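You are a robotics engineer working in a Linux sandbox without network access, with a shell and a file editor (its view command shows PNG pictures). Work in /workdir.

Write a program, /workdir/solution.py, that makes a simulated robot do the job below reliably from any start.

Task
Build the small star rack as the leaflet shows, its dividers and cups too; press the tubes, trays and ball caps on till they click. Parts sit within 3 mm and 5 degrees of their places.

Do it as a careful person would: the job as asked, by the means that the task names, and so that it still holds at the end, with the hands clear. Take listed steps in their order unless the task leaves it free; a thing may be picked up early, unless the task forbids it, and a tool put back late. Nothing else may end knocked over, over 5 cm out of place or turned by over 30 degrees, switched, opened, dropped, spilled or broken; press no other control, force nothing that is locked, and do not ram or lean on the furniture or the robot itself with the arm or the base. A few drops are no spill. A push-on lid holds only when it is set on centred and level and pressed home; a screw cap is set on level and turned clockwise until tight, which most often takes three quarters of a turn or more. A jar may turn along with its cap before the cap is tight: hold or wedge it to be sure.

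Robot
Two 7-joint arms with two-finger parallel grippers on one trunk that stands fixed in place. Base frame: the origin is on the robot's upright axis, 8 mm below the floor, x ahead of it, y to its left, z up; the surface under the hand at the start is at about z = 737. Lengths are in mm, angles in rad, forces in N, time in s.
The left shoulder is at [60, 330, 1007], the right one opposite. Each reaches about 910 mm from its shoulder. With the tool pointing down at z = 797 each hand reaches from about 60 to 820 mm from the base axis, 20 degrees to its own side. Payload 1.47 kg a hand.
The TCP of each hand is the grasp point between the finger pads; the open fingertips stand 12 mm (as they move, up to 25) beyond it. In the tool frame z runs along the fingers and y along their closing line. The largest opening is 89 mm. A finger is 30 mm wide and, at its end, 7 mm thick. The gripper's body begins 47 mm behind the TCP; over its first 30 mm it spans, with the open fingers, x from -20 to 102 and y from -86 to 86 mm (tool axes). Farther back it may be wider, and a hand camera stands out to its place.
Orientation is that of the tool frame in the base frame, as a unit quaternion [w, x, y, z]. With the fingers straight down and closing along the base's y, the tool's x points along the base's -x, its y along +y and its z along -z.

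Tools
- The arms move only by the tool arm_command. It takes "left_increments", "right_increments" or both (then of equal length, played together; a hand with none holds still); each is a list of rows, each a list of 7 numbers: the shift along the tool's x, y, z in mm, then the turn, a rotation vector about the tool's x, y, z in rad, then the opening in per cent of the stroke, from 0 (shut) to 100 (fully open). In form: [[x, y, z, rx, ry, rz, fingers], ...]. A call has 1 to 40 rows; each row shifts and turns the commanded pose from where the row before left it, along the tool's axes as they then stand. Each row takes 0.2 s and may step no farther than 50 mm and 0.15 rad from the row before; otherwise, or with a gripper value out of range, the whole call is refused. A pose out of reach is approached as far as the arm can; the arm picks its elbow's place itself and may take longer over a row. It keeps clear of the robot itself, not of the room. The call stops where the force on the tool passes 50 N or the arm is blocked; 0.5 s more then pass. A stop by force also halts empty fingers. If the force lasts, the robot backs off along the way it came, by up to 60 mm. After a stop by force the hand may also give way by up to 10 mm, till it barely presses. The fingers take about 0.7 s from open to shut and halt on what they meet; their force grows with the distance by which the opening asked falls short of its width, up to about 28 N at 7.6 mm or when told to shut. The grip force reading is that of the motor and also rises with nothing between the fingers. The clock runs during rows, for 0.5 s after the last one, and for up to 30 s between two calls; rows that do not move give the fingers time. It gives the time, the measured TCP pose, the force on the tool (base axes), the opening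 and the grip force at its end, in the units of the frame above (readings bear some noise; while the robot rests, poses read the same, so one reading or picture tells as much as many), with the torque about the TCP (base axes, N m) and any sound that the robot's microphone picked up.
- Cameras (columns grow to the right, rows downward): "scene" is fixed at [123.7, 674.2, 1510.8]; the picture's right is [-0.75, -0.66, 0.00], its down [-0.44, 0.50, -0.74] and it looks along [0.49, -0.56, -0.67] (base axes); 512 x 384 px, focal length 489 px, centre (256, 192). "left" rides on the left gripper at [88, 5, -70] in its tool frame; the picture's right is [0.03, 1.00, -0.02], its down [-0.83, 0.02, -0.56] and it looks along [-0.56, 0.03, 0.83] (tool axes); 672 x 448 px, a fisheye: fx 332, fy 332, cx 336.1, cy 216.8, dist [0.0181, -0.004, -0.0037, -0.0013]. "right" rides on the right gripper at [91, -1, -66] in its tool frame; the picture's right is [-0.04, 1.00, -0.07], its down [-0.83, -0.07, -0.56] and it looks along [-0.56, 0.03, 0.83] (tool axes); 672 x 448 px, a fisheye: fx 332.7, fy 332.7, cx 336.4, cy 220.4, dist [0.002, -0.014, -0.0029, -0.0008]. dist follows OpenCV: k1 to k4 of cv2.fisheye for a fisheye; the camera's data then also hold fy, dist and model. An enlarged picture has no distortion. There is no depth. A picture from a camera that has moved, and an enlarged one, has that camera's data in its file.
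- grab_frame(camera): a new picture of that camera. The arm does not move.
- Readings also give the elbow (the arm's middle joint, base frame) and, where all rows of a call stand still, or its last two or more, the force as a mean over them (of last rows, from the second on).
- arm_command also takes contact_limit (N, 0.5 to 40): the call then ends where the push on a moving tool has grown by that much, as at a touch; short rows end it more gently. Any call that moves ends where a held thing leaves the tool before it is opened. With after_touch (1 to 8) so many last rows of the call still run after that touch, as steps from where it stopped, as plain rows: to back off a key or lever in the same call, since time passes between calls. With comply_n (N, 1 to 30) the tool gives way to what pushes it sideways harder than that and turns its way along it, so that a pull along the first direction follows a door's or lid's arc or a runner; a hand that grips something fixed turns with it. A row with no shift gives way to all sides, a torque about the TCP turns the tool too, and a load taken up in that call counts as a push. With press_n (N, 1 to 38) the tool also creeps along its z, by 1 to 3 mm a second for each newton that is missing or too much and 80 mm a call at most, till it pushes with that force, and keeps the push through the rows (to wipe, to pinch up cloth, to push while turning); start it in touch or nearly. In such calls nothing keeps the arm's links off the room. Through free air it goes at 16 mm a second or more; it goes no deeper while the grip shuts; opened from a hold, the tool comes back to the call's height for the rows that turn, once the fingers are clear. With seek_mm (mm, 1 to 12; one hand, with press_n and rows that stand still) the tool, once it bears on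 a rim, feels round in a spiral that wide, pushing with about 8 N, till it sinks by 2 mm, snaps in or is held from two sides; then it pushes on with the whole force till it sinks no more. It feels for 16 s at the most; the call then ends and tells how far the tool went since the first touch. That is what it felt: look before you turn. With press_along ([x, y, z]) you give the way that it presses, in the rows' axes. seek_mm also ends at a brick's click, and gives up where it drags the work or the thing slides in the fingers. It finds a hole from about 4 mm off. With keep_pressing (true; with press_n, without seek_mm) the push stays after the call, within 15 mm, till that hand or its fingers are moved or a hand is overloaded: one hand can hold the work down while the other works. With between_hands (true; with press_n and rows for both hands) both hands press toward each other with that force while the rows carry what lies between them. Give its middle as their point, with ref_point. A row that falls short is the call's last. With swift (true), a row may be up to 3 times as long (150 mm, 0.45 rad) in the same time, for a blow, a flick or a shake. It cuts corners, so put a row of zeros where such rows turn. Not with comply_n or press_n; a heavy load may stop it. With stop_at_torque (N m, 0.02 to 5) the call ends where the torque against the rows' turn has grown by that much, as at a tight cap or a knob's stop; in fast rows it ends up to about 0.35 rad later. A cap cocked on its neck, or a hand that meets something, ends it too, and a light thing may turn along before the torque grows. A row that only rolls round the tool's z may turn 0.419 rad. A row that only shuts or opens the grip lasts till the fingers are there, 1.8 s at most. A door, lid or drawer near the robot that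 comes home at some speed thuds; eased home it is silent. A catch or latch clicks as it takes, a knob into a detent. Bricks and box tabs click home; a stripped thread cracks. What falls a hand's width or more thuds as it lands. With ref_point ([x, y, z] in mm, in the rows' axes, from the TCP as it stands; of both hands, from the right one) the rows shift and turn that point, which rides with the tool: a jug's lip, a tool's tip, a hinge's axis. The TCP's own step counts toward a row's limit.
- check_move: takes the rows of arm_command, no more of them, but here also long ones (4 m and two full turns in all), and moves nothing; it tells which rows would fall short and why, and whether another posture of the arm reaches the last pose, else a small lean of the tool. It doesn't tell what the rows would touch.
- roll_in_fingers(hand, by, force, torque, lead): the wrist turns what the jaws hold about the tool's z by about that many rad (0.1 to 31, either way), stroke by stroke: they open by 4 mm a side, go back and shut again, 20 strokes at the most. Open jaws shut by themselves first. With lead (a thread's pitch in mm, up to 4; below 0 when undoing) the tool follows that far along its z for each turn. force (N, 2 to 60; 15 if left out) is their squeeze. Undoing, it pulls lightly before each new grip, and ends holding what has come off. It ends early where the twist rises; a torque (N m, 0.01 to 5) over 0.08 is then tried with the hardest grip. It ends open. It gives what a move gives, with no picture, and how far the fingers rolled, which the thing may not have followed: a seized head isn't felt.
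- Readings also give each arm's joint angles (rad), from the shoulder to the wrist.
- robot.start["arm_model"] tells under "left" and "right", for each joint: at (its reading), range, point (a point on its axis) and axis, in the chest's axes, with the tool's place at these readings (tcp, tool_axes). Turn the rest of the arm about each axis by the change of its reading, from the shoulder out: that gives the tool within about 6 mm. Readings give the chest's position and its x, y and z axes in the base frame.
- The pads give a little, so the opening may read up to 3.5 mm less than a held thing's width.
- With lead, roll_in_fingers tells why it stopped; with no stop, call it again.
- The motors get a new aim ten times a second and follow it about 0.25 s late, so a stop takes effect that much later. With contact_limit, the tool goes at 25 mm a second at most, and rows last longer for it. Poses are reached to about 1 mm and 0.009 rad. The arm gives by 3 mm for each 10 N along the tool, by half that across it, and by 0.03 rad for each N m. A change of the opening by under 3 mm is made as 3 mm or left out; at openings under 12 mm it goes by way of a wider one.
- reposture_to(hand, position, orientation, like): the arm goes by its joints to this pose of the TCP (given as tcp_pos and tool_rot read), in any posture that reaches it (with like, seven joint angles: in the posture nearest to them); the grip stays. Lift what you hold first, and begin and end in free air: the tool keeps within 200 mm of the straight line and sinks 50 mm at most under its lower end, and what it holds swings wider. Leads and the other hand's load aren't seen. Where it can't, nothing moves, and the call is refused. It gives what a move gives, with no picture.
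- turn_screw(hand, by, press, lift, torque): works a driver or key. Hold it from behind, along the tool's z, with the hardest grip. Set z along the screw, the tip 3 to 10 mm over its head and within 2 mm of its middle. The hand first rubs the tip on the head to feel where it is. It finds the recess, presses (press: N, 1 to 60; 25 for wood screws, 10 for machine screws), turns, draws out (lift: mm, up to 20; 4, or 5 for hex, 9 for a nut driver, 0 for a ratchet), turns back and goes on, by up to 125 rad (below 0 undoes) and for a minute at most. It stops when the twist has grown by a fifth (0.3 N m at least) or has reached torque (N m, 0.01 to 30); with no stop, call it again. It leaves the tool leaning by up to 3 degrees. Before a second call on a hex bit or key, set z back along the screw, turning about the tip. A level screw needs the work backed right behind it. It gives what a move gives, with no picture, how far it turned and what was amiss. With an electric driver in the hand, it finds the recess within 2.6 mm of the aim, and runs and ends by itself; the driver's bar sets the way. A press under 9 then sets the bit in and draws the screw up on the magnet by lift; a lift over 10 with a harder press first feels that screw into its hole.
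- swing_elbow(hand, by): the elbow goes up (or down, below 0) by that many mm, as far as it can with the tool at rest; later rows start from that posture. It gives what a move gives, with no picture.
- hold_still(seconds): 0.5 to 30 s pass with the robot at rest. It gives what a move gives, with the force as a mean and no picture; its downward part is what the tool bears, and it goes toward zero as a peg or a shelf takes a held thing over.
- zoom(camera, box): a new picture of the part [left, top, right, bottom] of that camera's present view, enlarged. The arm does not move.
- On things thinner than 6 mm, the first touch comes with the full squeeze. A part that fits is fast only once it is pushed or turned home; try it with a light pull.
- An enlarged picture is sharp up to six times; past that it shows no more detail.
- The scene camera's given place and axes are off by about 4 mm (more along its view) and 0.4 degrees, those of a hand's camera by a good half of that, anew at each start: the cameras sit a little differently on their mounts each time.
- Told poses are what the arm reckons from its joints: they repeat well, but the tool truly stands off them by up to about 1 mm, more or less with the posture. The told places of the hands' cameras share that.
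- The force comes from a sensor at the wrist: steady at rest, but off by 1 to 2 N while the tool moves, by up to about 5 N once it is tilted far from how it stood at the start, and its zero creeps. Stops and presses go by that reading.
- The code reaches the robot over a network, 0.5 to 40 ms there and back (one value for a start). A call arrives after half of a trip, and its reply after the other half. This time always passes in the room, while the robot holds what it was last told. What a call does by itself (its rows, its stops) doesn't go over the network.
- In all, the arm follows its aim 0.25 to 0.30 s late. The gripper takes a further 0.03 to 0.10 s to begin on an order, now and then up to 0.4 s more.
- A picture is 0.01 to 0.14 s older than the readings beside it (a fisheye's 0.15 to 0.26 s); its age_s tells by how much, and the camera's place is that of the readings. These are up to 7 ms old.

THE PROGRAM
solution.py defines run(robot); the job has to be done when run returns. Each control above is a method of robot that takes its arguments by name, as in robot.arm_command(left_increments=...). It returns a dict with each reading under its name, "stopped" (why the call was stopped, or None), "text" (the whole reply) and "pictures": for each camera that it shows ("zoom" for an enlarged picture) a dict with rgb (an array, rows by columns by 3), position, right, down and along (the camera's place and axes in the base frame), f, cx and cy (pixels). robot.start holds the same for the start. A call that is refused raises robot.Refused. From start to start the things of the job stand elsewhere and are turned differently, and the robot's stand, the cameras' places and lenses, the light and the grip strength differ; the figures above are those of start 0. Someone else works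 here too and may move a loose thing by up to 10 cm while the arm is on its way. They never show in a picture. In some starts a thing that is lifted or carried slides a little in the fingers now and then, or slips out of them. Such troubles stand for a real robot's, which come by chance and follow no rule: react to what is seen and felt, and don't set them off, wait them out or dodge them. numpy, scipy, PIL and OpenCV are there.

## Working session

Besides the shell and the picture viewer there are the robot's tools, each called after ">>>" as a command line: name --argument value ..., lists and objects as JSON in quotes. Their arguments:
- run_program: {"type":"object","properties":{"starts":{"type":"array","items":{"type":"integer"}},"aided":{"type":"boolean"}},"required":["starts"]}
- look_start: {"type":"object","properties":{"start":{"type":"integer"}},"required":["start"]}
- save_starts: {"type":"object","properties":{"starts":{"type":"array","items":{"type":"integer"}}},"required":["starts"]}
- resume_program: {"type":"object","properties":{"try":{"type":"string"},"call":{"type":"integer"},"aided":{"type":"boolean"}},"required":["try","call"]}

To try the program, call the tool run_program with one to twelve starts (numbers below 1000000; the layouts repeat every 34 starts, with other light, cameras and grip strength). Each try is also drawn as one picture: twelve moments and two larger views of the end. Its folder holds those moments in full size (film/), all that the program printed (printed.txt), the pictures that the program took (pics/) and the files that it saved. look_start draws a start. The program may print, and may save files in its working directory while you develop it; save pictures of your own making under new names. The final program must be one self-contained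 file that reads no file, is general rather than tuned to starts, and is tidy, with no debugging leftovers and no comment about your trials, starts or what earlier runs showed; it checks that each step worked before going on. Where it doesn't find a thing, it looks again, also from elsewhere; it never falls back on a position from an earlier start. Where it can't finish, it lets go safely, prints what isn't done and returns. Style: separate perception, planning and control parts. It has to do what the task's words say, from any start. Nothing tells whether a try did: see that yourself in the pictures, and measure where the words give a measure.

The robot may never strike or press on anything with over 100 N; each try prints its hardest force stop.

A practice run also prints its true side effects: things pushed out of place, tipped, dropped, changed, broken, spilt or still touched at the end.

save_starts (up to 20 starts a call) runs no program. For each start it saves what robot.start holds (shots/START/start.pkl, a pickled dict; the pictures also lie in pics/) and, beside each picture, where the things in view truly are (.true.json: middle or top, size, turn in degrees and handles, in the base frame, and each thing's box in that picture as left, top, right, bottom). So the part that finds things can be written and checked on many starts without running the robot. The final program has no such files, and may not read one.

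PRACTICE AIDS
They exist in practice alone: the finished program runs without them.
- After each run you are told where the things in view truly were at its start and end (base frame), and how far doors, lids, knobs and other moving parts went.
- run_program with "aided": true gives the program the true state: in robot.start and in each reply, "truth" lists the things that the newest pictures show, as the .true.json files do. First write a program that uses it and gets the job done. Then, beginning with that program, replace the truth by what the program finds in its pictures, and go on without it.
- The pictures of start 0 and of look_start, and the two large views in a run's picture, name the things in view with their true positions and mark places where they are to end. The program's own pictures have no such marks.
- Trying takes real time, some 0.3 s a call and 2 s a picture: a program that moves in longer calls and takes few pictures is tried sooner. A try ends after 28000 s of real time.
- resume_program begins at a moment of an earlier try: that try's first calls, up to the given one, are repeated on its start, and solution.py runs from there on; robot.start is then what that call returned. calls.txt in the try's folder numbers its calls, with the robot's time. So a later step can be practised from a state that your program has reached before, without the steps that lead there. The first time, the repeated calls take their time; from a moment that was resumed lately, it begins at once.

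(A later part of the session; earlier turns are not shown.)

```bash
cd /workdir; cat src/55_terrain.py; cat src/80_job.py
```

```text
# ======================================================================================
# PLANNING: room for the hand, and routes through free air
# ======================================================================================

class Trouble(Exception):
    """A step did not go as planned."""


MAP_CORNER, MAP_SIZE = np.array((60, -800)), np.array((960, 1600))


def stamp(heights, points):
    cells = np.clip(np.rint(points[:, :2] - MAP_CORNER).astype(int), 0, MAP_SIZE - 1)
    np.maximum.at(heights.ravel(), cells @ (MAP_SIZE[1], 1), points[:, 2].astype(np.float32))


@functools.lru_cache(maxsize=2)
def ground(x, y, top, yaw):
    """Heights of the table and the board, with the leaflet behind the board and the things beside it fenced off."""
    board = level_pose(x, y, top, yaw)
    cells = grid(*[np.arange(corner, corner + size) for corner, size in zip(MAP_CORNER, MAP_SIZE)]).reshape(*MAP_SIZE, 2)
    local = (cells - (x, y)) @ board[:2, :2]
    heights = np.where((np.abs(local) <= BOARD_HALF).all(-1), 0.0, -BOARD_THICKNESS)
    heights += np.clip(2 * (local[..., 0] - BOARD_HALF[0] - 30), 0, 280) * (local[..., 1] > 50)
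    heights = np.where(np.abs(local[..., 1]) > BOARD_HALF[1] + 160, np.maximum(heights, 140), heights)
    heights = (heights + top).astype(np.float32)
    stamp(heights, apply(board, STANDS.skin(1.0)))
    return heights


class Terrain:
    """The height of whatever stands on the table, as seen from above."""

    def __init__(self, board, parts):
        self.top, self.widened = board[2, 3], {}
        self.fine = ground(*board[:3, 3], yaw_of(board)).copy()
        for part in parts:
            stamp(self.fine, apply(part.at, SKINS[part.kind]))

    def heights(self, points, margin):
        """The greatest height within a margin (mm) to the side of each point."""
        cell = 1 if margin < 10 else 4
        if margin not in self.widened:
            pooled = cv2.dilate(self.fine, np.ones((cell, cell)), anchor=(0, 0))[::cell, ::cell]
            reach = steps(round(margin / cell), 1)
            self.widened[margin] = cv2.dilate(pooled, (np.hypot(reach[:, None], reach) <= reach[-1] + 0.3).astype(np.uint8))
        rows, columns = (np.clip(points[..., k] - MAP_CORNER[k] + 0.5, 0, MAP_SIZE[k] - 1).astype(int) // cell for k in (0, 1))
        return self.widened[margin][rows, columns]

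    def rise(self, points, margin):
        """By how much each set of points has to rise to be over everything within a margin to the side."""
        return (self.heights(points, margin) - points[..., 2]).max(-1)

    def rise_in_transit(self, points, margin):
        """The same with that margin below too, and high enough to pass over a tube that stands anywhere."""
        return np.maximum(self.rise(points, margin), self.top + TUBE_LENGTH - points[..., 2].min(-1)) + margin


@functools.lru_cache(maxsize=64)
def hand_points(arm, opening):
    """Points on the fingers, and on the rest of the hand, in the tool frame."""
    fingers, body = finger_shape(opening), hand_shape(opening, arm.mount).skin(13.0)
    return fingers.skin(5.5), body[fingers.distance(body) > 0.5]


ARM_RADIUS = 56
# How far the fingers, the wrist and the camera may go over to the side where the other arm rests.
FAR_SIDE = np.array((330, 270, 310))
# Margins to the side (mm), each with the cost of having less.
FINGER_ROOM = ((2, np.inf), (4, 1.0), (8, 0.3))
BODY_ROOM = ((6, np.inf), (16, 0.7), (28, 0.2))
ARM_ROOM = ((ARM_RADIUS, np.inf), (ARM_RADIUS + 28, 0.7))


def rate(arm, terrain, tools, opening, lift=0.0):
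    """A cost for going down to each tool pose from a little above: infinite where the arm can't or has no room."""
    slant = np.abs(tools[:, 2, 1])
    cost = np.minimum(22 * slant ** 2, 8 * slant)
    cost[(tools[:, 2, 2] > -0.45) | (slant > 0.75) | (length(tools[:, :3, 3] - arm.chain.shoulder) > 930)] = np.inf
    across = -np.sign(arm.chain.shoulder[1]) * apply_each(tools, np.array([0 * Z, -250 * Z, arm.mount[:3, 3]]))[..., 1]
    cost[(across > FAR_SIDE).any(1)] = np.inf
    for failed in arm.failures:
        cost += 4 * (length((tools - failed)[:, :2, 3]) < 40) * (np.sum(tools[:, :3, :3] * failed[:3, :3], (1, 2)) > 2.85)
    for points, levels, below in zip(hand_points(arm, round(opening)), (FINGER_ROOM, BODY_ROOM), (0, 1)):
        open_ = np.flatnonzero(np.isfinite(cost))
        placed = apply_each(tools[open_], points)
        for margin, penalty in levels:
            cost[open_[terrain.rise(placed, margin) + max(below * margin, 0.7) > 0]] += penalty
    open_ = np.flatnonzero(np.isfinite(cost))
    if len(open_):
        strain, links, joints = arm.chain.strain(np.concatenate([tools[open_], shifted(tools[open_], Z * lift)]))
        cost[open_] += strain.reshape(2, -1).max(0) + 0.08 * np.abs(joints[:len(open_), 6] - arm.joints[6])
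        for margin, penalty in ARM_ROOM:
            cost[open_[terrain.rise(links[:len(open_)], margin) + margin > 0]] += penalty
    return cost


def upper_hull(xs, ys):
    """The lowest concave curve that lies over the points, at their xs."""
    hull = []
    for x, y in zip(xs, ys):
        while len(hull) > 1 and (hull[-1][0] - hull[-2][0]) * (y - hull[-2][1]) >= (hull[-1][1] - hull[-2][1]) * (x - hull[-2][0]):
            hull.pop()
        hull.append((x, y))
    return np.interp(xs, *np.transpose(hull))


def resample(poses, marks, count):
    """So many poses along a path, evenly spaced by the marks that its poses bear; the first pose is left out."""
    places = np.interp(np.linspace(0, marks[-1], count + 1)[1:], marks, np.arange(len(poses)))
    firsts = np.minimum(places.astype(int), len(poses) - 2)
    return [between(poses[first], poses[first + 1], place - first) for first, place in zip(firsts, places)]


def mileage(poses):
    """How far the hand's outer parts have gone at each pose of a path."""
    gaps = np.array([gap_between(a, b) for a, b in zip(poses, poses[1:])])
    return np.r_[0, np.cumsum(np.maximum(gaps[:, 0], 300 * gaps[:, 1]) + 1e-6)]


# Margins (mm) of a route, each with the longest row that keeps within it and with how far from the ends it holds.
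PACES = ((6, 8.0, -1), (12, 20.0, 20), (24, 42.0, 55))


def arc_over(terrain, body, start, goal, spins, via, extra):
    """A path that turns the tool evenly, bends toward a via point, and arches over what is in its way."""
    corners = [start[:3, 3], (start[:3, 3] + goal[:3, 3]) / 2 + via, goal[:3, 3]]
    flat = length(np.diff(corners, axis=0)[:, :2]).sum()
    span = flat + 150 * (abs(spins[1] - spins[0]) + angle_between(start[:3, 2], goal[:3, 2]))
    shares = np.linspace(0, 1, math.ceil(span / 8) + 2)
    tools = np.array([pose((1 - s) ** 2 * corners[0] + 2 * s * (1 - s) * corners[1] + s * s * corners[2],
                           tool_axes((1 - s) * start[:3, 2] + s * goal[:3, 2], (1 - s) * spins[0] + s * spins[1])) for s in shares])
    placed, from_ends = apply_each(tools, body), span * np.minimum(shares, 1 - shares)
    rise = np.max([terrain.rise_in_transit(placed, margin) * (from_ends > far) for margin, _, far in PACES], 0)
    rise = np.maximum(rise, 0) + extra * (from_ends > 0)
    tools[:, 2, 3] = upper_hull(shares, tools[:, 2, 3] + rise)
    path = [start, *tools, goal]
    marks = mileage(path)
    return np.array([start] + resample(path, marks, math.ceil(marks[-1] / 7)))


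def plan_route(arm, terrain, goal, opening=None):
    """Poses, one to a row, that take the hand and its load to a goal; the rows are short where there is little room."""
    body = np.vstack([hand_shape(width, arm.mount).skin(16.0) for width in {arm.opening, arm.opening if opening is None else opening}]
                     + ([apply(arm.load.held, HULLS[arm.load.part.kind])] if arm.load else []))
    spins = arm.chain.winding(arm.aim, arm.joints[6]), arm.chain.winding(goal, arm.chain.solve(goal[None])[0][0, 6])
    inward = unit((arm.chain.shoulder - (arm.aim[:3, 3] + goal[:3, 3]) / 2) * (1, 1, 0))
    vias = [(0 * X, 0), (160 * inward, 0), (-200 * X, 0), (360 * inward, 0), (-400 * X, 0), (0 * X, 70), (260 * inward, 70), (-160 * inward, 0)]
    best_cost, best = np.inf, None
    for via, extra in vias:
        path = arc_over(terrain, body, arm.aim, goal, spins, via, extra)
        strain, links, _ = arm.chain.strain(path[::3], 6)
        inner = slice(1, -1) if len(strain) > 2 else slice(None)
        tight = (terrain.rise(links[inner], ARM_RADIUS) + ARM_RADIUS > 0).any()
        cost = min(strain[inner].max(), 60) + 30 * tight + len(path) / 40
        if cost < best_cost:
            best_cost, best = cost, path
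        if not tight and strain[inner].max() < max(strain[0], strain[-1]) + 1 and path[:, 2, 3].max() < path[[0, -1], 2, 3].max() + 120:
            break
    if best_cost >= 60:
        raise arm.failure(goal, "has no way to where it should go")
    placed, marks = apply_each(best, body), mileage(best)
    pace = np.max([np.where(terrain.rise_in_transit(placed, margin) < 2, row, PACES[0][1]) for margin, row, _ in PACES], 0)
    pace = np.minimum(ndimage.minimum_filter1d(pace, 7), 8 + 0.7 * np.minimum(marks + 10, marks[-1] - marks))
    times = np.r_[0, np.cumsum(np.diff(marks) / np.minimum(pace[1:], pace[:-1]))]
    return resample(best, times, math.ceil(times[-1]))


# ======================================================================================
# THE JOB
# ======================================================================================

SPARE_TRIES = 12


class Job:
    def __init__(self, robot):
        self.scene = Scene()
        self.hands = Hands(robot, self.scene)

    def open_seats(self, step):
        taken = [part.seat[:3, 3] for part in self.scene.built if step.takes(part)]
        return [seat for seat in step.seats if all(length(seat[:3, 3] - place) > 10 for place in taken)]

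    def done(self, step):
        return not self.open_seats(step) and all(part.home for part in self.scene.built if step.takes(part))

    def candidates(self, step):
        """The loose parts that a step takes; missing ones are looked for first."""
        scene, hands = self.scene, self.hands
        if scene.missing():
            hands.search(lambda: not scene.missing(), most=3)
        if not hands.search(lambda: any(step.takes(part) for part in scene.loose)):
            raise Trouble(f"no {step.colour} {step.kind} is to be found")
        return [part for part in scene.loose if step.takes(part)]

    def relay(self, part, goal, later=None):
        """Moves a loose part to a spot from where it can go to its goal."""
        hands = self.hands
        grasps = open_grasps(hands.arms, hands.terrain(part), part)
        rest = plan_relay(hands.arms, self.scene, part, grasps, goal, later)
        arm = None if rest is None else hands.pick_up(part, rest, grasps)
        if arm is None:
            raise Trouble(f"no hand can get at the {part}")
        hands.set_down(arm, rest)

    def fetch(self, part, goal):
        """Takes a part for a goal, by way of the other hand or of stopovers if need be, and gives the arm that holds it."""
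        hands = self.hands
        for _ in range(4):
            if tilt_of(part.at) > 0.5 and not part.examined:
                hands.examine(hands.view_of(part.middle, 210), part)
            arm = hands.pick_up(part, goal)
            if arm is None and part.kind == "divider":
                giver = hands.pick_up(part, None, shoulder_grasps())
                arm = giver and hands.hand_over(giver, goal)
            if arm:
                return arm
            self.relay(part, goal)
        raise Trouble(f"the {part} can't be brought to its place")

    def terrain_before(self, step, rack, without):
        """The terrain as it will be when the last part of a step is fetched."""
        steps_done = LEAFLET[:LEAFLET.index(step) + 1]
        built = [Part(done.colour, done.kind, rack @ seat) for done in steps_done[:-1] for seat in done.seats]
        later = [part for part in self.scene.loose if part is not without and any(other.takes(part) for other in LEAFLET[len(steps_done):])]
        return Terrain(self.scene.board, built + later)

    def clear_round(self, rack, base):
        """Moves away the parts that are in the way of the rack, or that it would shut in as it grows."""
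        for part in self.scene.loose:
            gap = outside_rack(rack[None], apply(part.at, HULLS[part.kind]))[0]
            if part is not base and part in self.scene.parts and gap < (8 if part.kind == "divider" and base else 130):
                step = [step for step in LEAFLET if step.takes(part)][-1]
                later, goal = self.terrain_before(step, rack, part), rack @ step.seats[0]
                if gap < 8 or not any(stays_in_reach(self.hands.arms, part, rack @ seat, later) for seat in step.seats):
                    try:
                        self.relay(part, goal, later)
                    except Trouble as trouble:
                        self.recover(trouble)

    def lay_base(self, step):
        """Puts the base tray where the rack can be built."""
        hands, base = self.hands, self.candidates(step)[0]
        site = choose_site(hands.arms, self.scene, base)
        if gap_between(site, base.at)[0] > 0:
            self.clear_round(site, base)
            arm = self.fetch(base, site)
            hands.set_down(arm, site)
            hands.examine(arm, base)
        base.seat, base.home = pose(), True

    def add_part(self, step):
        """Builds one more part of a step in."""
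        scene, hands = self.scene, self.hands
        part = next((part for part in scene.built if not part.home), None)
        holder = next((arm for arm in hands.arms if arm.load), None)
        if holder:
            part, seats = holder.load.part, self.open_seats(step)
            hands.seat(holder, min(seats, key=lambda seat: plan_put(holder, hands.terrain(), scene.rack @ seat) is None))
        elif part is None:
            if step.kind == "tube" and len(self.open_seats(step)) == len(step.seats):
                self.clear_round(scene.rack, None)
            parts, seats = self.candidates(step), self.open_seats(step)
            i, j = choose_pair(hands.arms, scene, parts, [scene.rack @ seat for seat in seats])
            part = parts[i]
            hands.seat(self.fetch(part, scene.rack @ seats[j]), seats[j])
        if not part.home:
            hands.finish(part)

    def recover(self, trouble):
        """Gets the hands clear and empty after a trouble; a part that is due and has no other place is kept in hand."""
        scene, hands = self.scene, self.hands
        if isinstance(trouble, Slipped):
            hands.hint = trouble.where
        for arm in hands.arms:
            if arm.busy:
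                hands.lift_clear(arm)
        for arm in hands.arms:
            if arm.load:
                part, due = arm.load.part, [step for step in LEAFLET if not self.done(step)]
                goal = scene.rack @ next(step for step in due if step.takes(part)).seats[0] if scene.built else part.at
                rest = plan_unload(hands.arms, arm, scene, goal)
                if rest is not None:
                    hands.set_down(arm, rest)
                elif not scene.built or not due[0].takes(part):
                    raise Trouble(f"there is no room to put the {part} down")

    def persist(self, action, done):
        """Repeats an action till done() holds, and recovers from a few troubles on the way."""
        trouble, spare = None, SPARE_TRIES
        while trouble or not done():
            try:
                if trouble:
                    self.recover(trouble)
                    trouble = None
                else:
                    action()
            except Trouble as new:
                trouble, spare = new, spare - 1
                if spare < 0:
                    raise
                print(f"Trying again: {new}.")

    def build(self):
        self.persist(self.hands.survey, lambda: self.scene.parts)
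        for step in LEAFLET:
            action = self.lay_base if step is LEAFLET[0] else self.add_part
            self.persist(functools.partial(action, step), functools.partial(self.done, step))

    def leave(self):
        """Puts down whatever is still held, and takes both hands away."""
        hands = self.hands
        for arm in sorted(hands.arms, key=lambda arm: not arm.busy):
            for action in (hands.abandon_load, hands.rest, hands.lift_clear, hands.rest):
                try:
                    action(arm)
                except Trouble as trouble:
                    print(f"While leaving: {trouble}.")


def run(robot):
    job = Job(robot)
    try:
        job.build()
    except Trouble as trouble:
        print(f"Stopped: {trouble}.")
    finally:
        job.leave()
    undone = [f"{number} ({step.colour} {step.kind})" for number, step in enumerate(LEAFLET, 1) if not job.done(step)]
    print("Steps not done: " + ", ".join(undone) if undone else "The rack is built.")
```

```bash
cd /workdir; cat src/60_grasps.py
```

```text
# ======================================================================================
# PLANNING: grasps, places to put things, and poses to press and to look from
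# ======================================================================================

class Grasp:
    """A pinch of a part: the tool's pose in the part's frame, the width between the pads, and where on them it sits."""

    def __init__(self, tool, width, pad, cost=0.0):
        self.tool, self.width, self.pad, self.cost = tool, width, pad, cost
        self.opening = width + (11.0 if width < 6 else 9.0)

    @property
    def by_the_tips(self):
        """Whether the part is so flat that the fingertips have to rest on the floor beside it."""
        return fingertip(self.width) - self.pad[2] < 3

    def fits(self, opening):
        """Whether shut fingers that stand this far apart may hold the part in this way."""
        return max(self.width - 4.6, 0.35 * self.width) < opening < self.width + 2.6


def pinch(point, width, yaw, tilt, pad=(0, 10), cost=0.0, twist=0):
    """The grasp of a point of a part by a point of the pads (along x, and back from the tips); angles in degrees.

    With yaw 0 the fingers close along the part's y; a positive tilt about that line raises the camera."""
    axes = turn(Z * yaw * DEG) @ DOWN @ turn(Y * tilt * DEG) @ turn(Z * twist * DEG)
    pad = np.array((pad[0], 0, fingertip(width) - pad[1]))
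    return Grasp(pose(point - axes @ pad, axes), width, pad, cost)


def lean_cost(tilt):
    return 0.35 * (tilt / 30) ** 2


# A round part that lies is taken with a corner of the pads, by a tool that leans as far as it will over the seat.
BALL = Z * BALL_HEIGHT
GRASPS = {
    "tray": [pinch((88, 0, RIM - 12), 3, yaw, tilt, (0, 12), lean_cost(tilt)) for yaw in (90, -90) for tilt in range(-30, 31, 10)],
    "divider": [pinch(Z * 31, 3.1, 90, tilt, cost=lean_cost(tilt)) for tilt in range(-45, 31, 15)],
    "tube": [pinch(Z * 58, 16, 0, tilt, (0, 11), lean_cost(tilt)) for tilt in range(-30, 31, 15)]
    + [pinch(Z * 50, 16, 0, tilt, (-10, 5.6), 1.5) for tilt in (-35, -45, -55)]
    + [pinch(Z * 35, 16, 0, -90, (0, 6.5), 1.5)],
    "cap": [pinch(BALL, 21, 0, tilt, (0, 9), lean_cost(tilt)) for tilt in (-25, -12, 0, 20)]
    + [pinch(BALL, 21, 0, tilt, (-8.5, 6.8), 0.8 + lean_cost(tilt + 42)) for tilt in (-26, -34, -42, -50, -58, -70, -110)]
    + [pinch(BALL, 21, 0, 56, (8.5, 6.8), 2.0)]
    + [pinch(BALL, 21, 0, tilt, (0, depth), cost) for tilt in (-83, 83) for depth, cost in ((8, 1.2), (3.8, 6.0))]
    + [pinch(Z * 14, 28, 0, -90, (x, 7.5), 3.0, twist) for x in (-7, 0, 7) for twist in (90, -90)],
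    "cup": [pinch((18.1, 0, 36), 1.8, yaw, tilt, cost=lean_cost(tilt)) for yaw in (90, -90) for tilt in range(-20, 21, 10)]
    + [pinch((3, 0, 30), 56, yaw, tilt, cost=1.2 + lean_cost(tilt)) for yaw in (0, 180) for tilt in (-45, -30, -15, 0, 20, 45)],
}


APPROACH = 35.0


def across_cap(angle):
    """The line from a cap's ball to the rim of its sleeve along which pads meet it at an angle (degrees)."""
    closing = turn(X * -angle * DEG) @ Y
    ends = np.array([BALL - BALL_RADIUS * closing, SLEEVE_RADIUS * Y * (angle < 90)])
    return ends.mean(0), closing, (ends[1] - ends[0]) @ closing


# Where a part that lies awkwardly may be pinched to move it: a point, the closing line and the width.
SHOULDER = 30
ROUGH_LINES = {
    "tray": [((88, y, 38), X, 3) for y in (-34, 0, 34)] + [((x, 60, 38), Y, 3) for x in (-62, -20, 20, 62)],
    "divider": [((0, 42, 15), Z, SHOULDER), ((0, 0, 21.5), Z, DIVIDER_HEIGHT), ((0, 0, 33), X, 3.1), ((0, 46, 17), X, 3.1)],
    "tube": [((0, 0, z), Y, 16) for z in (10, 22, 35)] + [((0, 0, 35), Z, TUBE_LENGTH)],
    "cap": [(BALL, Y, 21)] + [across_cap(angle) for angle in (30, 50, 70, 90)],
    "cup": [((x, 0, z), Y, 56) for x in (-7, 7) for z in (13, 32)] + [((0, y, 13), X, 38) for y in (-14, 14)]
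    + [((-3.6, y, 36), X, 45.3) for y in (-12, 12)] + [((0, y, 22.75), Z, 45.5) for y in (-20, 20)],
}


@functools.lru_cache(maxsize=None)
def rough_grasps(kind):
    """Pinches along a kind's rough lines from all sides from which both pads touch the part, and nothing else does."""
    grasps, shape = [], SHAPES[kind]
    for point, closing, width in ROUGH_LINES[kind]:
        tip, fingers = fingertip(width), finger_shape(width + 2).skin(3.0)
        pads = [grid(steps(12, 2), [side * width / 2], tip - np.arange(2, 36, 2)) for side in (-1, 1)]
        places = [(0, 11, 3.0), (0, 6.5, 3.5), (-9, 6, 4.5), (9, 6, 4.5)] + [(0, 0.8, 5.0)] * (kind == "divider" and width > 6)
        for way, angle, (x, depth, cost) in itertools.product((1, -1), range(0, 360, 15), places):
            axes, pad = swing(Y, way * closing) @ turn(Y * angle * DEG), np.array((x, 0, tip - depth))
            tool = pose(point - axes @ pad, axes)
            if shape.distance(apply(tool, fingers)).min() > 0 and all(shape.distance(apply(tool, face)).min() < 0.7 for face in pads):
                grasps.append(Grasp(tool, width, pad, cost))
    return grasps


def squared_up(kind, at):
    """A round part's pose turned about its own axis so that its y is level, or along the base's y if it stands."""
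    if kind not in ROUND:
        return at
    level = np.cross(Z, at[:3, 2]) if tilt_of(at) > 0.1 else np.cross(at[:3, 2], X)
    return at @ level_pose(0, 0, 0, math.atan2(-level @ at[:3, 0], level @ at[:3, 1]))


def rate_grasps(arms, terrain, kind, poses, grasps=None):
    """The cost and the best tool pose of each grasp of a part at some poses: arms by poses by grasps."""
    grasps = grasps or GRASPS[kind]
    poses = np.array([squared_up(kind, at) for at in poses])
    tools = poses[:, None, None] @ SYMMETRIES[kind] @ np.array([grasp.tool for grasp in grasps])[:, None]
    costs, openings = np.empty((len(arms), *tools.shape[:3])), np.array([grasp.opening for grasp in grasps])
    for (k, arm), opening in itertools.product(enumerate(arms), set(openings)):
        chosen = tools[:, openings == opening]
        costs[k][:, openings == opening] = rate(arm, terrain, chosen.reshape(-1, 4, 4), opening, APPROACH).reshape(chosen.shape[:3])
    best = np.take_along_axis(tools[None], costs.argmin(-1)[..., None, None, None], 3)[:, :, :, 0]
    return costs.min(-1) + [grasp.cost / 2 for grasp in grasps], best


def shoulder_grasps():
    """Pinches of a fallen divider by its edges that leave its tab free for the other hand."""
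    return [grasp for grasp in rough_grasps("divider") if grasp.width == SHOULDER and abs(grasp.tool[0, 2]) > 0.8 and not grasp.pad[0]]


def open_grasps(arms, terrain, part):
    """The usual grasps, and the best of the rough ones for a part as it lies."""
    grasps = rough_grasps(part.kind)
    costs = rate_grasps(arms, terrain, part.kind, [part.at], grasps)[0].min((0, 1))
    return GRASPS[part.kind] + [grasps[k] for k in np.argsort(costs)[:10 if part.kind in ROUND else 150] if costs[k] < HARDEST]


class Load:
    """A part in a hand; held is its pose in the tool frame, origin where it was taken from."""

    def __init__(self, part, grasp, held, origin):
        self.part, self.grasp, self.held, self.origin = part, grasp, held, origin

    def as_grasp(self):
        return Grasp(inverse(self.held), self.grasp.width, self.grasp.pad)


class Pick:
    """How to take a part so that the same hand can bring it to a goal."""

    def __init__(self, arm, grasp, tool, cost):
        self.arm, self.grasp, self.tool, self.cost = arm, grasp, tool, cost


HARDEST = 16.0


def plan_pick(arms, terrain, part, goal, grasps):
    """The best Pick with one of some grasps, or None; the terrain is without the part, and there may be no goal."""
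    costs, tools = rate_grasps(arms, terrain, part.kind, [part.at] + [goal] * (goal is not None), grasps)
    totals = costs.sum(1) + [[0.0 if arm.busy else 0.3] for arm in arms]
    k, g = np.unravel_index(totals.argmin(), totals.shape)
    return Pick(arms[k], grasps[g], tools[k, 0, g], totals[k, g]) if totals[k, g] < HARDEST else None


def plan_put(arm, terrain, goal):
    """The tool pose that brings an arm's load to a goal, or nearly down to it, or None."""
    load = arm.load
    for short in (0, 3, 7):
        costs, tools = rate_grasps([arm], terrain, load.part.kind, [shifted(goal, Z * short)], [load.as_grasp()])
        if costs.min() < 2 * HARDEST:
            return shifted(tools[0, 0, 0], -Z * short)
    return None


def transfer_costs(arms, scene, parts, goals):
    """The cost of bringing each of some like parts to each goal with one hand."""
    ends = rate_grasps(arms, Terrain(scene.board, scene.built), parts[0].kind, goals)[0]
    starts = [rate_grasps(arms, Terrain(scene.board, scene.others(part)), part.kind, [part.at])[0] for part in parts]
    return np.array([(start + ends).min((0, 2)) for start in starts])


def choose_pair(arms, scene, parts, goals):
    """Which part to bring to which goal next, as two indices; the rest should stay easy too."""
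    costs = np.minimum(transfer_costs(arms, scene, parts, goals), HARDEST)
    if len(parts) > len(goals):
        costs = costs - np.clip(250 - length([part.middle[:2] - scene.rack[:2, 3] for part in parts]), 0, None)[:, None] / 25
    return min(zip(*linear_sum_assignment(costs)), key=lambda pair: costs[pair])


FOOTPRINT = {"tray": 116, "divider": 60, "tube": 36, "cap": 16, "cup": 38}


def free_spots(terrain, board, kind, count=7):
    """Roomy spots on the bare board, well apart, those between the two arms first."""
    radius = FOOTPRINT[kind]
    spots = apply(board, grid(*[steps(half - radius - 8, 10) for half in BOARD_HALF], [0]))
    spots = spots[terrain.heights(spots, radius + 12) < terrain.top + 1]
    crowding = sum(terrain.heights(spots, radius + margin) > terrain.top + height for margin, height in ((32, 1), (56, 20), (96, 100)))
    chosen = []
    for spot in spots[np.argsort(length(spots[:, :2] - (400, 0)) + 90 * crowding)]:
        if len(chosen) < count and all(length(spot - other) > 70 for other in chosen):
            chosen.append(spot)
    return chosen


def resting_poses(kind, spot):
    """Ways to put a part down at a spot."""
    return [level_pose(*spot, yaw) @ rest for rest, period in RESTS[kind]
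            for yaw in np.arange(0, max(360 if kind == "cup" else period, 1), 30) * DEG]


def plan_stopover(arms, now, later, board, kind, first_leg, goal, also=()):
    """Where to put a part down so that it can be taken from there to a goal, or None.

    now and later are the terrains of the two legs; first_leg rates resting poses; also holds more such poses."""
    both = Terrain(board, [])
    both.fine = np.maximum(now.fine, later.fine)
    rests = [rest for spot in free_spots(both, board, kind) for rest in resting_poses(kind, spot)] + list(also)
    if not rests:
        return None
    costs = rate_grasps(arms, later, kind, [goal] + rests)[0]
    second = (costs[:, :1] + costs[:, 1:]).min((0, 2))
    totals = first_leg(rests) + np.minimum(second, HARDEST + 4) + [0.5 * (tilt_of(rest) > 0.5) for rest in rests]
    return rests[totals.argmin()] if np.isfinite(totals.min()) else None


def plan_relay(arms, scene, part, grasps, goal, later=None):
    """Where to put a loose part down first, as it can't go to its goal from where it is, or later won't be able to."""
    now = Terrain(scene.board, scene.others(part))

    def first_leg(rests):
        costs = rate_grasps(arms, now, part.kind, [part.at] + rests, grasps)[0]
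        totals = (costs[:, :1] + costs[:, 1:]).min((0, 2))
        return np.where(totals < HARDEST, totals, np.inf)

    return plan_stopover(arms, now, later or now, scene.board, part.kind, first_leg, goal)


def plan_unload(arms, arm, scene, goal):
    """Where an arm can put its load down for another try."""
    now, load = Terrain(scene.board, scene.parts), arm.load

    def first_leg(rests):
        return rate_grasps([arm], now, load.part.kind, rests, [load.as_grasp()])[0][0, :, 0]

    return plan_stopover(arms, now, now, scene.board, load.part.kind, first_leg, goal, [load.origin])


def stays_in_reach(arms, part, goal, later):
    """Whether a part can still be taken, for a goal or a stopover, when the terrain has become a later one."""
    costs = rate_grasps(arms, later, part.kind, [part.at, goal])[0]
    return costs.sum(1).min() < HARDEST / 2 or (part.kind in ROUND and costs[:, 0].min() < 2.5)


def outside_rack(sites, points, beyond=(8, 8)):
    """How far the nearest of some points is from the outline of a rack at each site."""
    local = (points[None, :, :2] - sites[:, None, :2, 3]) @ sites[:, :2, :2]
    return length(np.maximum(np.abs(local) - POSTS[0] - beyond, 0)).min(1)


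def choose_site(arms, scene, base):
    """The base tray's place: flat on the board, in easy reach to the top, and with room round it. It may stay."""
    board = scene.board
    places = grid(steps(105, 7.5), steps(200, 20), [0], np.arange(0, 180, 15) * DEG)
    sites = np.array([base.at] + [board @ level_pose(*place) for place in places])
    feet = apply_each(sites, np.c_[POSTS, np.zeros(4)])
    stretch = np.min([length(feet[..., :2] - arm.chain.shoulder[:2]) for arm in arms], 0)
    cost = np.sum((np.maximum(stretch - 570, 0) / 70) ** 2, 1) + 1.5 * sites[:, 0, 0] ** 2
    cost += (sites[:, 1, 3] / 80) ** 2 + 1.5 * (np.arange(len(sites)) > 0)
    cost[(np.abs(apply(inverse(board), feet)[..., :2]) > BOARD_HALF - 9).any((1, 2))] = np.inf
    cost[outside_rack(sites, apply(board, STANDS.skin(8.0))) < 2] = np.inf
    dividers = []
    for part in scene.others(base):
        open_ = np.flatnonzero(np.isfinite(cost))
        gap = outside_rack(sites[open_], apply(part.at, HULLS[part.kind][::1 + len(HULLS[part.kind]) // 300]))
        cost[open_] += np.where(gap < 8, {"cap": 2.0, "cup": 8.0, "tube": 8.0, "divider": 30.0, "tray": np.inf}[part.kind], 0)
        cost[open_] += np.clip(1 - gap / {"cap": 110, "cup": 90, "tube": 50, "tray": 30, "divider": 25}[part.kind], 0, 1)
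        if part.kind == "divider":
            dividers.append(outside_rack(sites, part.middle[None]))
    for gap in np.sort(dividers, 0)[2:]:
        cost += 3 * np.clip(1 - gap / 85, 0, 1)
    if not np.isfinite(cost.min()):
        raise Trouble("there is no room for the rack on the board")
    return sites[cost.argmin()]


def many_tools(leans, spin_count):
    """Axes of tools that lean by some angles (degrees) toward eight sides, with so many spins each."""
    ways = [turn(Z * side * math.pi / 4) @ turn(Y * lean * DEG) @ -Z for lean in leans for side in range(8 if lean else 1)]
    return np.array([pose(axes=tool_axes(way, 2 * math.pi * k / spin_count)) for way in ways for k in range(spin_count)])


MEETING_TOOLS, STAND_OFF = many_tools((30, 45, 60, 75), 12), 70.0
LOOKING_TOOLS = many_tools((0, 13, 26, 40, 55), 12)
PRESSING_TOOLS = np.array([level_pose(0, 0, 0, yaw) @ pose(axes=DOWN @ turn(Y * tilt * DEG))
                           for yaw in np.arange(0, 360, 15) * DEG for tilt in (0, -12, -22, -32, 15, 28)])


def rate_in_air(arm, terrain, tools):
    """A cost for holding a hand at each pose in mid-air, and for coming there along the fingers."""
    cost = np.where(tools[:, 2, 2] > 0.05, np.inf, 0)
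    cost[terrain.rise_in_transit(apply_each(tools, hand_shape(SHOULDER, arm.mount).skin(25.0)), 48) > 0] = np.inf
    for failed in arm.failures:
        cost += 4 * (np.sum(tools[:, :3, :3] * failed[:3, :3], (1, 2)) > 2.85)
    for back in (0, STAND_OFF):
        open_ = np.flatnonzero(np.isfinite(cost))
        if len(open_):
            strain, links, _ = arm.chain.strain(tools[open_] @ pose(-Z * back))
            cost[open_] += np.where(terrain.rise(links, ARM_RADIUS + 28) + ARM_RADIUS + 28 > 0, np.inf, strain / 2)
    return cost


def plan_hand_over(giver, taker, terrain, goal):
    """The giver's pose, and the Pick by which the other hand takes its load for a goal; each comes from its own side."""
    load, side = giver.load, np.sign(giver.chain.shoulder[1])
    kind, hand = load.part.kind, hand_shape(load.grasp.opening, giver.mount)
    tools = MEETING_TOOLS[side * MEETING_TOOLS[:, 1, 2] < -0.3]
    spots = grid((380, 470, 560), (-170, 0, 170), terrain.top + np.array((170, 280, 390)))
    tools = np.concatenate([shifted(tools, spot) for spot in spots])
    costs = rate_in_air(giver, terrain, tools) + (tools[:, 2, 3] - terrain.top) / 200
    tools, costs = tools[np.argsort(costs)[:500]], np.sort(costs)[:500]
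    best = (None, Pick(taker, None, None, np.inf))
    for grasp, end in zip(GRASPS[kind], rate_grasps([taker], terrain, kind, [goal])[0][0, 0]):
        fingers, body = hand_points(taker, round(grasp.opening))
        for offset in load.held @ SYMMETRIES[kind] @ grasp.tool:
            room = hand.distance(apply(offset, body)).min()
            if end < HARDEST and room > 15 and hand.distance(apply(offset, fingers)).min() > 3:
                apart = side * ((tools @ offset)[:, 1, 2] - tools[:, 1, 2])
                totals = costs + end + rate_in_air(taker, terrain, tools @ offset) + 60 / room + 5 * (1.5 - apart)
                k = totals.argmin()
                if totals[k] < best[1].cost:
                    best = (tools[k], Pick(taker, grasp, tools[k] @ offset, totals[k]))
    if best[0] is None:
        raise Trouble(f"the {load.part} can't be handed over")
    return best


def best_tool(arms, terrain, tools, costs, opening, lift=0.0):
    """The arm and the tool pose with the least cost, counting the given costs of the poses (arms by poses)."""
    totals = np.array([costs[k] + rate(arm, terrain, tools[k], opening, lift) + 0.4 * (not arm.busy) for k, arm in enumerate(arms)])
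    k, n = np.unravel_index(totals.argmin(), totals.shape)
    if totals[k, n] > 2 * HARDEST:
        raise Trouble("no arm can get there")
    return arms[k], tools[k][n]


def plan_press(arms, terrain, spot):
    """The arm, and the pose at which its shut fingertips just touch a spot from above."""
    tools = PRESSING_TOOLS.copy()
    slant = tools[:, 2, 0]
    noses = np.stack([-11.9 * np.sign(slant.round(3)), 0 * slant, fingertip(0) - 4 + 0 * slant], 1)
    tools[:, :3, 3] = spot + 4 * Z - np.einsum("nij,nj->ni", tools[:, :3, :3], noses)
    costs = (np.abs(slant) > 0.01) * 0.6 + (slant / 0.35) ** 2
    arm, tool = best_tool(arms, terrain, [shifted(tools, 5 * Z)] * len(arms), [costs] * len(arms), 0, 20)
    return arm, shifted(tool, -5 * Z)


def plan_look(arms, terrain, target, distance, way=-Z, spin=None):
    """The arm and the pose from which its camera sees a target from a distance, as nearly along a way as can be."""
    tools, costs = [], []
    for arm in arms:
        sights = LOOKING_TOOLS[:, :3, :3] @ arm.mount[:3, :3] @ unit((0, -0.14, 1))
        cost = (np.arccos(np.clip(sights @ unit(way), -1, 1)) / 0.25) ** 2
        if spin is not None:
            cost += np.array([wrap(spin_of(tool) - spin) / 0.7 for tool in LOOKING_TOOLS]) ** 2
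        near = np.argsort(cost)[:90]
        tools.append(shifted(LOOKING_TOOLS[near], target - distance * sights[near] - LOOKING_TOOLS[near, :3, :3] @ arm.mount[:3, 3]))
        body = hand_shape(STROKE, arm.mount).skin(16.0)
        if arm.load:
            body = np.vstack([body, apply(arm.load.held, HULLS[arm.load.part.kind])])
        blocked = terrain.rise_in_transit(apply_each(tools[-1], body), 12) > 0
        costs.append(np.where(blocked, np.inf, cost[near] + 5.0 * bool(arm.load)))
    return best_tool(arms, terrain, tools, costs, STROKE)
```

```bash
cd /workdir; cat src/75_skills.py
```

```text
# ======================================================================================
# CONTROL: looking, taking, putting and pressing
# ======================================================================================

# Half the width (mm) of an enlarged picture of each kind, and how far over its seat each first meets the rack.
CLOSE_UP = {"tray": 125, "divider": 75, "tube": 48, "cap": 32, "cup": 55}
ENTRY = {"tray": PEG, "divider": RIM - FLOOR_TOP, "tube": PEG, "cap": PEG, "cup": 16.0}
HOVER, SEATED = 16.0, 4.5
NUDGES = np.array([(0, 0, 0)] * 3 + [(0.7, 0, 0), (-0.7, 0, 0), (0, 0, 0), (0.3, 1, 0), (-0.3, -1, 0), (0, 0, 0)])
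# Where to press each push fit, one spot after the other till it clicks.
PRESS_SPOTS = {"tray": [(x, y, FLOOR_TOP) for x, y in ((0, 0), (25, 0), (-25, 0), (0, 18), (0, -18))],
               "tube": [Z * TUBE_LENGTH] * 3, "cap": [Z * (BALL_HEIGHT + BALL_RADIUS)] * 3}
TOUCH, PRESS = 4.0, (14.0, 23.0, 31.0, 37.0, 42.0)


class Hands:
    """Both arms at work on a scene; one works while the other rests."""

    def __init__(self, robot, scene):
        self.scene = scene
        self.arms = [Arm(robot, side) for side in ("left", "right")]
        self.hint = scene.board[:3, 3]

    @property
    def loads(self):
        return [arm.load.part for arm in self.arms if arm.load]

    def terrain(self, without=None):
        return Terrain(self.scene.board, self.scene.others(without))

    def other(self, arm):
        return self.arms[arm is self.arms[0]]

    def rest(self, arm):
        if arm.busy:
            arm.follow(plan_route(arm, self.terrain(), arm.rest))
            if abs(arm.joints[2]) > 0.8:
                arm.unwind()
            if not arm.load and arm.asked < STROKE:
                arm.set_opening(STROKE)
            arm.busy = False

    def travel(self, arm, goal, opening=None, alone=True):
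        """Brings a hand to a goal; an arm that can't get there, or winds itself up, starts anew from its rest pose."""
        if alone:
            self.rest(self.other(arm))
        for again in (False, True):
            if again:
                self.rest(arm)
            route = plan_route(arm, self.terrain(), goal, opening)
            if len(route) < 4 or arm.can_follow(route):
                arm.busy = True
                if opening is not None:
                    arm.asked = opening
                arm.follow(route)
                if again or len(route) < 4 or not arm.wound:
                    return
        raise arm.failure(goal, "can't get to where it should go")

    def lift_clear(self, arm, least=0.0):
        """Goes straight up till the fingers, and what they hold, are over everything near them."""
        points = hand_points(arm, round(arm.opening))[0]
        if arm.load:
            points = np.vstack([points, apply(arm.load.held, HULLS[arm.load.part.kind])])
        rise = max(self.terrain().rise_in_transit(apply(arm.aim, points), 6) + 5, least)
        if rise > 1:
            arm.move(shifted(arm.aim, Z * min(rise, 90)), 9)

    def view_of(self, target, distance, way=-Z, spin=None):
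        """Brings a camera to where it sees a target, and gives that arm."""
        arm, tool = plan_look(self.arms, self.terrain(), target, distance, way, spin)
        self.travel(arm, tool, None if arm.load else STROKE)
        return arm

    def survey(self):
        """Looks over the whole table, if need be once more from elsewhere, and finds the board and the parts."""
        spots = [(370, 340), (590, 360), (590, 120), (370, 110), (370, -110), (590, -120), (590, -360), (370, -340)]
        views = [self.view_of(np.array((x, y, BOARD_GUESS)), 360, spin=math.pi).look() for x, y in spots]
        board = find_board(views)
        if board.support < 0.6:
            views += [self.view_of(np.array((1.3 * x - 140, 1.2 * y, BOARD_GUESS)), 300).look() for x, y in spots[::-1]]
            board = find_board(views)
        if board.support < SURE:
            raise Trouble("the board is not to be seen")
        self.scene.board = shifted(board.at, Z * 1.5)
        self.scene.find(views)
        if not self.scene.parts:
            raise Trouble("no part is to be seen")
        self.scene.level_board()
        self.search(lambda: not self.scene.missing(), views, 6)

    def hidden_share(self, spot, way, parts):
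        """How much of the ground round a spot some parts hide from a camera that looks along a way."""
        blockers = Shape()
        for part in parts:
            blockers.add_solids(part.shape, part.at)
        return blockers.hides(spot + grid(steps(24, 12), steps(24, 12), [0]), spot - 300 * way).mean()

    def study(self, colour, spot):
        """Looks at a spot from several sides for a missing part of a colour; gives that part, or None."""
        ways = [-Z] + [unit((math.cos(side), math.sin(side), -1.3)) for side in np.arange(8) * math.pi / 4]
        views = []
        for _ in range(4):
            def cost(way):
                overlap = sum(max(0.9 - angle_between(way, spot - view.eye), 0) for view in views)
                return overlap + self.hidden_share(spot, way, self.scene.parts)

            ways.sort(key=cost)
            views.append(self.view_of(spot, 340 if (colour, "tray") in KIT else 240, ways.pop(0)).look())
        return self.scene.find_tumbled(views, self.loads, colour, spot)

    def search(self, found, views=(), most=12):
        """Looks, each time where least has been seen, till found() holds; tells whether it does."""
        scene, views, studied = self.scene, list(views), []
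        for count in range(most):
            if found():
                break
            spot = scene.least_seen(views, self.hint)
            ways = [-Z] + [unit((math.cos(side), math.sin(side), -1.3)) for side in count + np.arange(6)]
            way = min(ways, key=lambda way: self.hidden_share(spot, way, scene.built))
            if scene.built and count == 2:
                spot, way = scene.top_tray.middle, -Z
            views.append(self.view_of(spot, 330 if count % 3 < 2 else 250, way).look())
            scene.find(views[-8:], self.loads, spot, (230, 280))
            for colour, place in scene.sightings(views[-1], self.loads):
                wanted = not found() and any(colour == other for other, _ in scene.missing(self.loads))
                if wanted and len(studied) < 5 and all(length(place - other) > 45 for other in studied):
                    studied.append(place)
                    self.study(colour, place)
        return found()

    def examine(self, arm, part):
        """Fits a loose part from close by, and sees whether its neighbours are still where they were."""
        scene, wide = self.scene, arm.look()
        scene.forget_moved(wide, part)
        if not scene.refit(part, wide if part.kind == "tray" else arm.look(part.middle, CLOSE_UP[part.kind] + 6)):
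            scene.parts.remove(part)
            self.hint = part.middle
            for colour, place in scene.sightings(wide, self.loads):
                if colour == part.colour and length((place - part.middle)[:2]) < CLOSE_UP[part.kind] and self.study(colour, place):
                    break
            raise Trouble(f"the {part} does not lie as it seemed to")
        if scene.missing(self.loads):
            scene.find([wide], self.loads, part.middle, (200, 200))

    def side_views(self, arm, target, radius):
        """What the resting arm sees of a target at the rack, lined up by the top tray."""
        view, tray = self.other(arm).look(target, radius), self.scene.top_tray
        view.hand.add_solids(hand_shape(arm.opening, arm.mount), arm.at)
        return [view] if register(view.mask(self.scene.others(tray) + self.loads), tray.shape, tray.at) else []

    def look_at_load(self, arm, at_rack=False):
        """Measures how the hand holds its load and, at the rack, where that stands; tells whether the load was seen.

        The hand's own camera sees a divider edge-on, so the other arm has to help with that."""
        load, part = arm.load, arm.load.part
        if arm.opening < 0.35 * min(load.grasp.width, 3):
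            raise Slipped(arm)
        part.at = arm.at @ load.held
        views = [arm.look()] + ([arm.look(part.middle - 8 * Z, CLOSE_UP[part.kind] + 6)] if part.kind in ROUND else [])
        if at_rack:
            self.see_rack(views)
            if part.kind == "divider":
                views += self.side_views(arm, part.middle - 15 * Z, 100)
        fit = fit_held(load, [view.mask(self.scene.parts) for view in views])
        edge_on = part.kind == "divider" and load.grasp.width < SHOULDER and len(views) < 2
        if fit.support > SURE and not edge_on:
            load.held = inverse(views[0].tool) @ fit.at
        part.at = arm.at @ load.held
        return fit.support > SURE

    def grip(self, pick, part, origin):
        """Shuts the fingers on a part."""
        arm = pick.arm
        arm.set_opening(0)
        arm.load = Load(part, pick.grasp, inverse(pick.tool) @ part.at, origin)
        if not pick.grasp.fits(arm.opening):
            slipped = Slipped(arm)
            arm.failures.append(pick.tool)
            arm.set_opening(min(max(pick.grasp.opening, arm.opening + 4), STROKE))
            raise slipped

    def pick_up(self, part, goal, grasps=None):
        """Takes a loose part so that it can go to a goal, and gives the arm; None if no arm can do that."""
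        arm = None
        for _ in range(4):
            terrain = self.terrain(part)
            pick = plan_pick(self.arms, terrain, part, goal, grasps or GRASPS[part.kind])
            if pick is None:
                return None
            fingers = apply(pick.tool, hand_points(pick.arm, round(pick.grasp.opening))[0])
            over = shifted(pick.tool, Z * max(APPROACH, terrain.top + TUBE_LENGTH + 12 - fingers[:, 2].min()))
            distance, angle = gap_between(pick.arm.aim, over)
            if pick.arm is arm and distance < 14 and angle < 0.3:
                break
            arm = pick.arm
            self.travel(arm, over, pick.grasp.opening)
            self.examine(arm, part)
        arm = pick.arm
        self.travel(arm, over, pick.grasp.opening)
        self.hint, part.examined, part.studied = part.middle, False, False
        way = [pick.tool @ pose(-Z * 20)] * bool(abs(pick.tool[2, 1]) > 0.15) + [pick.tool]
        if any(arm.feel(tool, TOUCH + 1) > 3.5 for tool in way):
            raise arm.failure(pick.tool, f"met something on its way to the {part}")
        if pick.grasp.by_the_tips and not arm.stopped:
            arm.feel(shifted(pick.tool, -Z * 5), TOUCH - 1, 1.5)
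        self.scene.parts.remove(part)
        self.grip(pick, part, part.at)
        self.lift_clear(arm)
        self.look_at_load(arm)
        return arm

    def hand_over(self, giver, goal):
        """Has the other hand take a load in such a way that it can go to a goal, and gives that arm."""
        taker, load = self.other(giver), giver.load
        tool, pick = plan_hand_over(giver, taker, self.terrain(), goal)
        self.rest(giver)
        self.travel(taker, pick.tool @ pose(-Z * STAND_OFF), pick.grasp.opening + 6)
        self.travel(giver, tool @ pose(-Z * STAND_OFF), alone=False)
        giver.move(tool)
        before = tool @ load.held
        self.look_at_load(giver)
        pick.tool = load.part.at @ inverse(before) @ pick.tool
        try:
            taker.move(pick.tool @ pose(-Z * APPROACH))
            if taker.feel(pick.tool, TOUCH) > 3.5:
                raise taker.failure(pick.tool, f"met something on its way to the {load.part}")
            self.grip(pick, load.part, load.origin)
            giver.load = None
            giver.set_opening(load.grasp.opening)
        finally:
            for arm in (giver, taker):
                if not arm.load:
                    arm.move(arm.aim @ pose(-Z * STAND_OFF))
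        self.rest(giver)
        return taker

    def carry_over(self, arm, goal, height):
        """Brings the load to a height over a goal."""
        tool = plan_put(arm, self.terrain(), goal)
        if tool is None:
            raise Trouble(f"the {arm.load.part} can't be put down as it is held")
        self.travel(arm, shifted(tool, Z * height))

    def tool_for(self, arm, goal):
        """The tool pose nearest to the present one that puts the load at a goal."""
        load = arm.load
        return nearest_like(load.part.kind, goal, arm.aim @ load.held) @ inverse(load.held)

    def let_go(self, arm):
        """Opens the fingers and rises; the load is then part of the scene again."""
        load, arm.load = arm.load, None
        load.part.at = self.scene.come_to_rest(load.part.kind, arm.at @ load.held)
        self.scene.parts.append(load.part)
        arm.set_opening(load.grasp.opening)
        self.lift_clear(arm)

    def set_down(self, arm, goal):
        """Puts the load down on the board."""
        self.carry_over(arm, goal, TUBE_LENGTH + 14)
        self.look_at_load(arm)
        tool = self.tool_for(arm, goal)
        arm.move(shifted(tool, Z * (TUBE_LENGTH + 8)))
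        self.hint = goal[:3, 3]
        if arm.feel(shifted(tool, Z * 5), TOUCH) > 8:
            raise Trouble(f"the {arm.load.part} met something on its way down")
        if not arm.stopped:
            arm.feel(shifted(tool, -Z * 5), TOUCH - 1.5, 1.5)
        self.let_go(arm)

    def abandon_load(self, arm):
        """Lowers a load, if there is one, till it rests on something, and lets go."""
        if arm.load:
            lowest = apply(arm.aim @ arm.load.held, HULLS[arm.load.part.kind])[:, 2].min()
            arm.busy = True
            arm.feel(shifted(arm.aim, Z * (self.scene.board[2, 3] - BOARD_THICKNESS - lowest)), TOUCH)
            self.let_go(arm)

    def see_rack(self, views, without=None):
        """Fits the rack in some views; if it is not there, looks for it."""
        if not self.scene.fit_rack(views, self.loads, without):
            for way in (-Z, (0, 0.6, -1), (0, -0.6, -1)):
                if self.scene.find_rack(self.view_of(self.scene.top_tray.middle, 280, way).look()):
                    break
            raise Trouble("the rack is not where it was")

    def seat(self, arm, seat):
        """Lowers the load into its seat in the rack, and lets go."""
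        scene, part, clicks = self.scene, arm.load.part, arm.clicks
        entry, push = ENTRY[part.kind], TOUCH + 3 * (part.kind == "tray")
        self.carry_over(arm, scene.rack @ seat, entry + HOVER)
        for nudge in NUDGES:
            if not self.look_at_load(arm, True):
                raise Trouble(f"the {part} is askew in the hand")
            tool = self.tool_for(arm, scene.rack @ shifted(seat, nudge))
            distance, angle = gap_between(arm.aim, shifted(tool, Z * (entry + HOVER)))
            if distance > 7 or angle > 0.09:
                self.carry_over(arm, scene.rack @ seat, entry + HOVER)
                continue
            arm.settle(shifted(tool, Z * (entry + 2.5)))
            entered = not arm.feel(shifted(tool, Z * (entry - 7)), push, 1.5)
            if entered and arm.feel(shifted(tool, Z * (3.5 if part.kind == "cap" else -1)), push, 2.5) < 5:
                part.seat = inverse(scene.rack) @ nearest_like(part.kind, scene.rack @ seat, part.at)
                part.home = arm.clicks > clicks
                self.let_go(arm)
                scene.move_rack(scene.rack)
                return
            arm.move(shifted(arm.aim, Z * (tool[2, 3] + entry + HOVER - arm.aim[2, 3])), 6)
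        raise Trouble(f"the {part} does not go into its place")

    def check_seated(self, arm, part):
        """Looks whether a part sits at its seat; if in doubt, from more sides. One that does not is loose again."""
        scene, views = self.scene, [arm.look()]
        self.see_rack(views, None if part.kind == "tray" else part)
        if part.kind != "tray":
            views += self.side_views(arm, part.middle, 100)
        fit = scene.fit_seated(part, views)
        if fit.support > 0.55 and offset_between(part.kind, part.at, fit.at) < SEATED:
            return
        scene.parts.remove(part)
        self.hint = part.middle
        found = self.study(part.colour, part.middle)
        if not found or found.kind != part.kind or offset_between(part.kind, part.at, found.at) > SEATED:
            raise Trouble(f"the {part} did not stay in its place")
        scene.parts[scene.parts.index(found)] = part

    def press(self, part, spot):
        """Presses a spot of a part down with shut fingertips, and tells whether there was a click."""
        arm, tool = plan_press(self.arms, self.terrain(), apply(part.at, spot))
        self.travel(arm, shifted(tool, Z * 15), 0)
        before, clicks = apply(part.at, spot), arm.clicks
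        self.see_rack([arm.look()])
        tool = shifted(tool, apply(part.at, spot) - before)
        arm.move(shifted(tool, Z * 9), 5)
        idle = arm.force
        if arm.feel(shifted(tool, -Z * 6), TOUCH - 1, 2.0):
            arm.bear_down(PRESS, idle)
        arm.move(shifted(tool, Z * 15), 6)
        return arm.clicks > clicks

    def finish(self, part):
        """Presses a seated part home where it is a push fit, and checks it."""
        if not any(self.press(part, spot) for spot in PRESS_SPOTS.get(part.kind, [])):
            self.check_seated(next(arm for arm in self.arms if arm.busy), part)
        part.home = True
```

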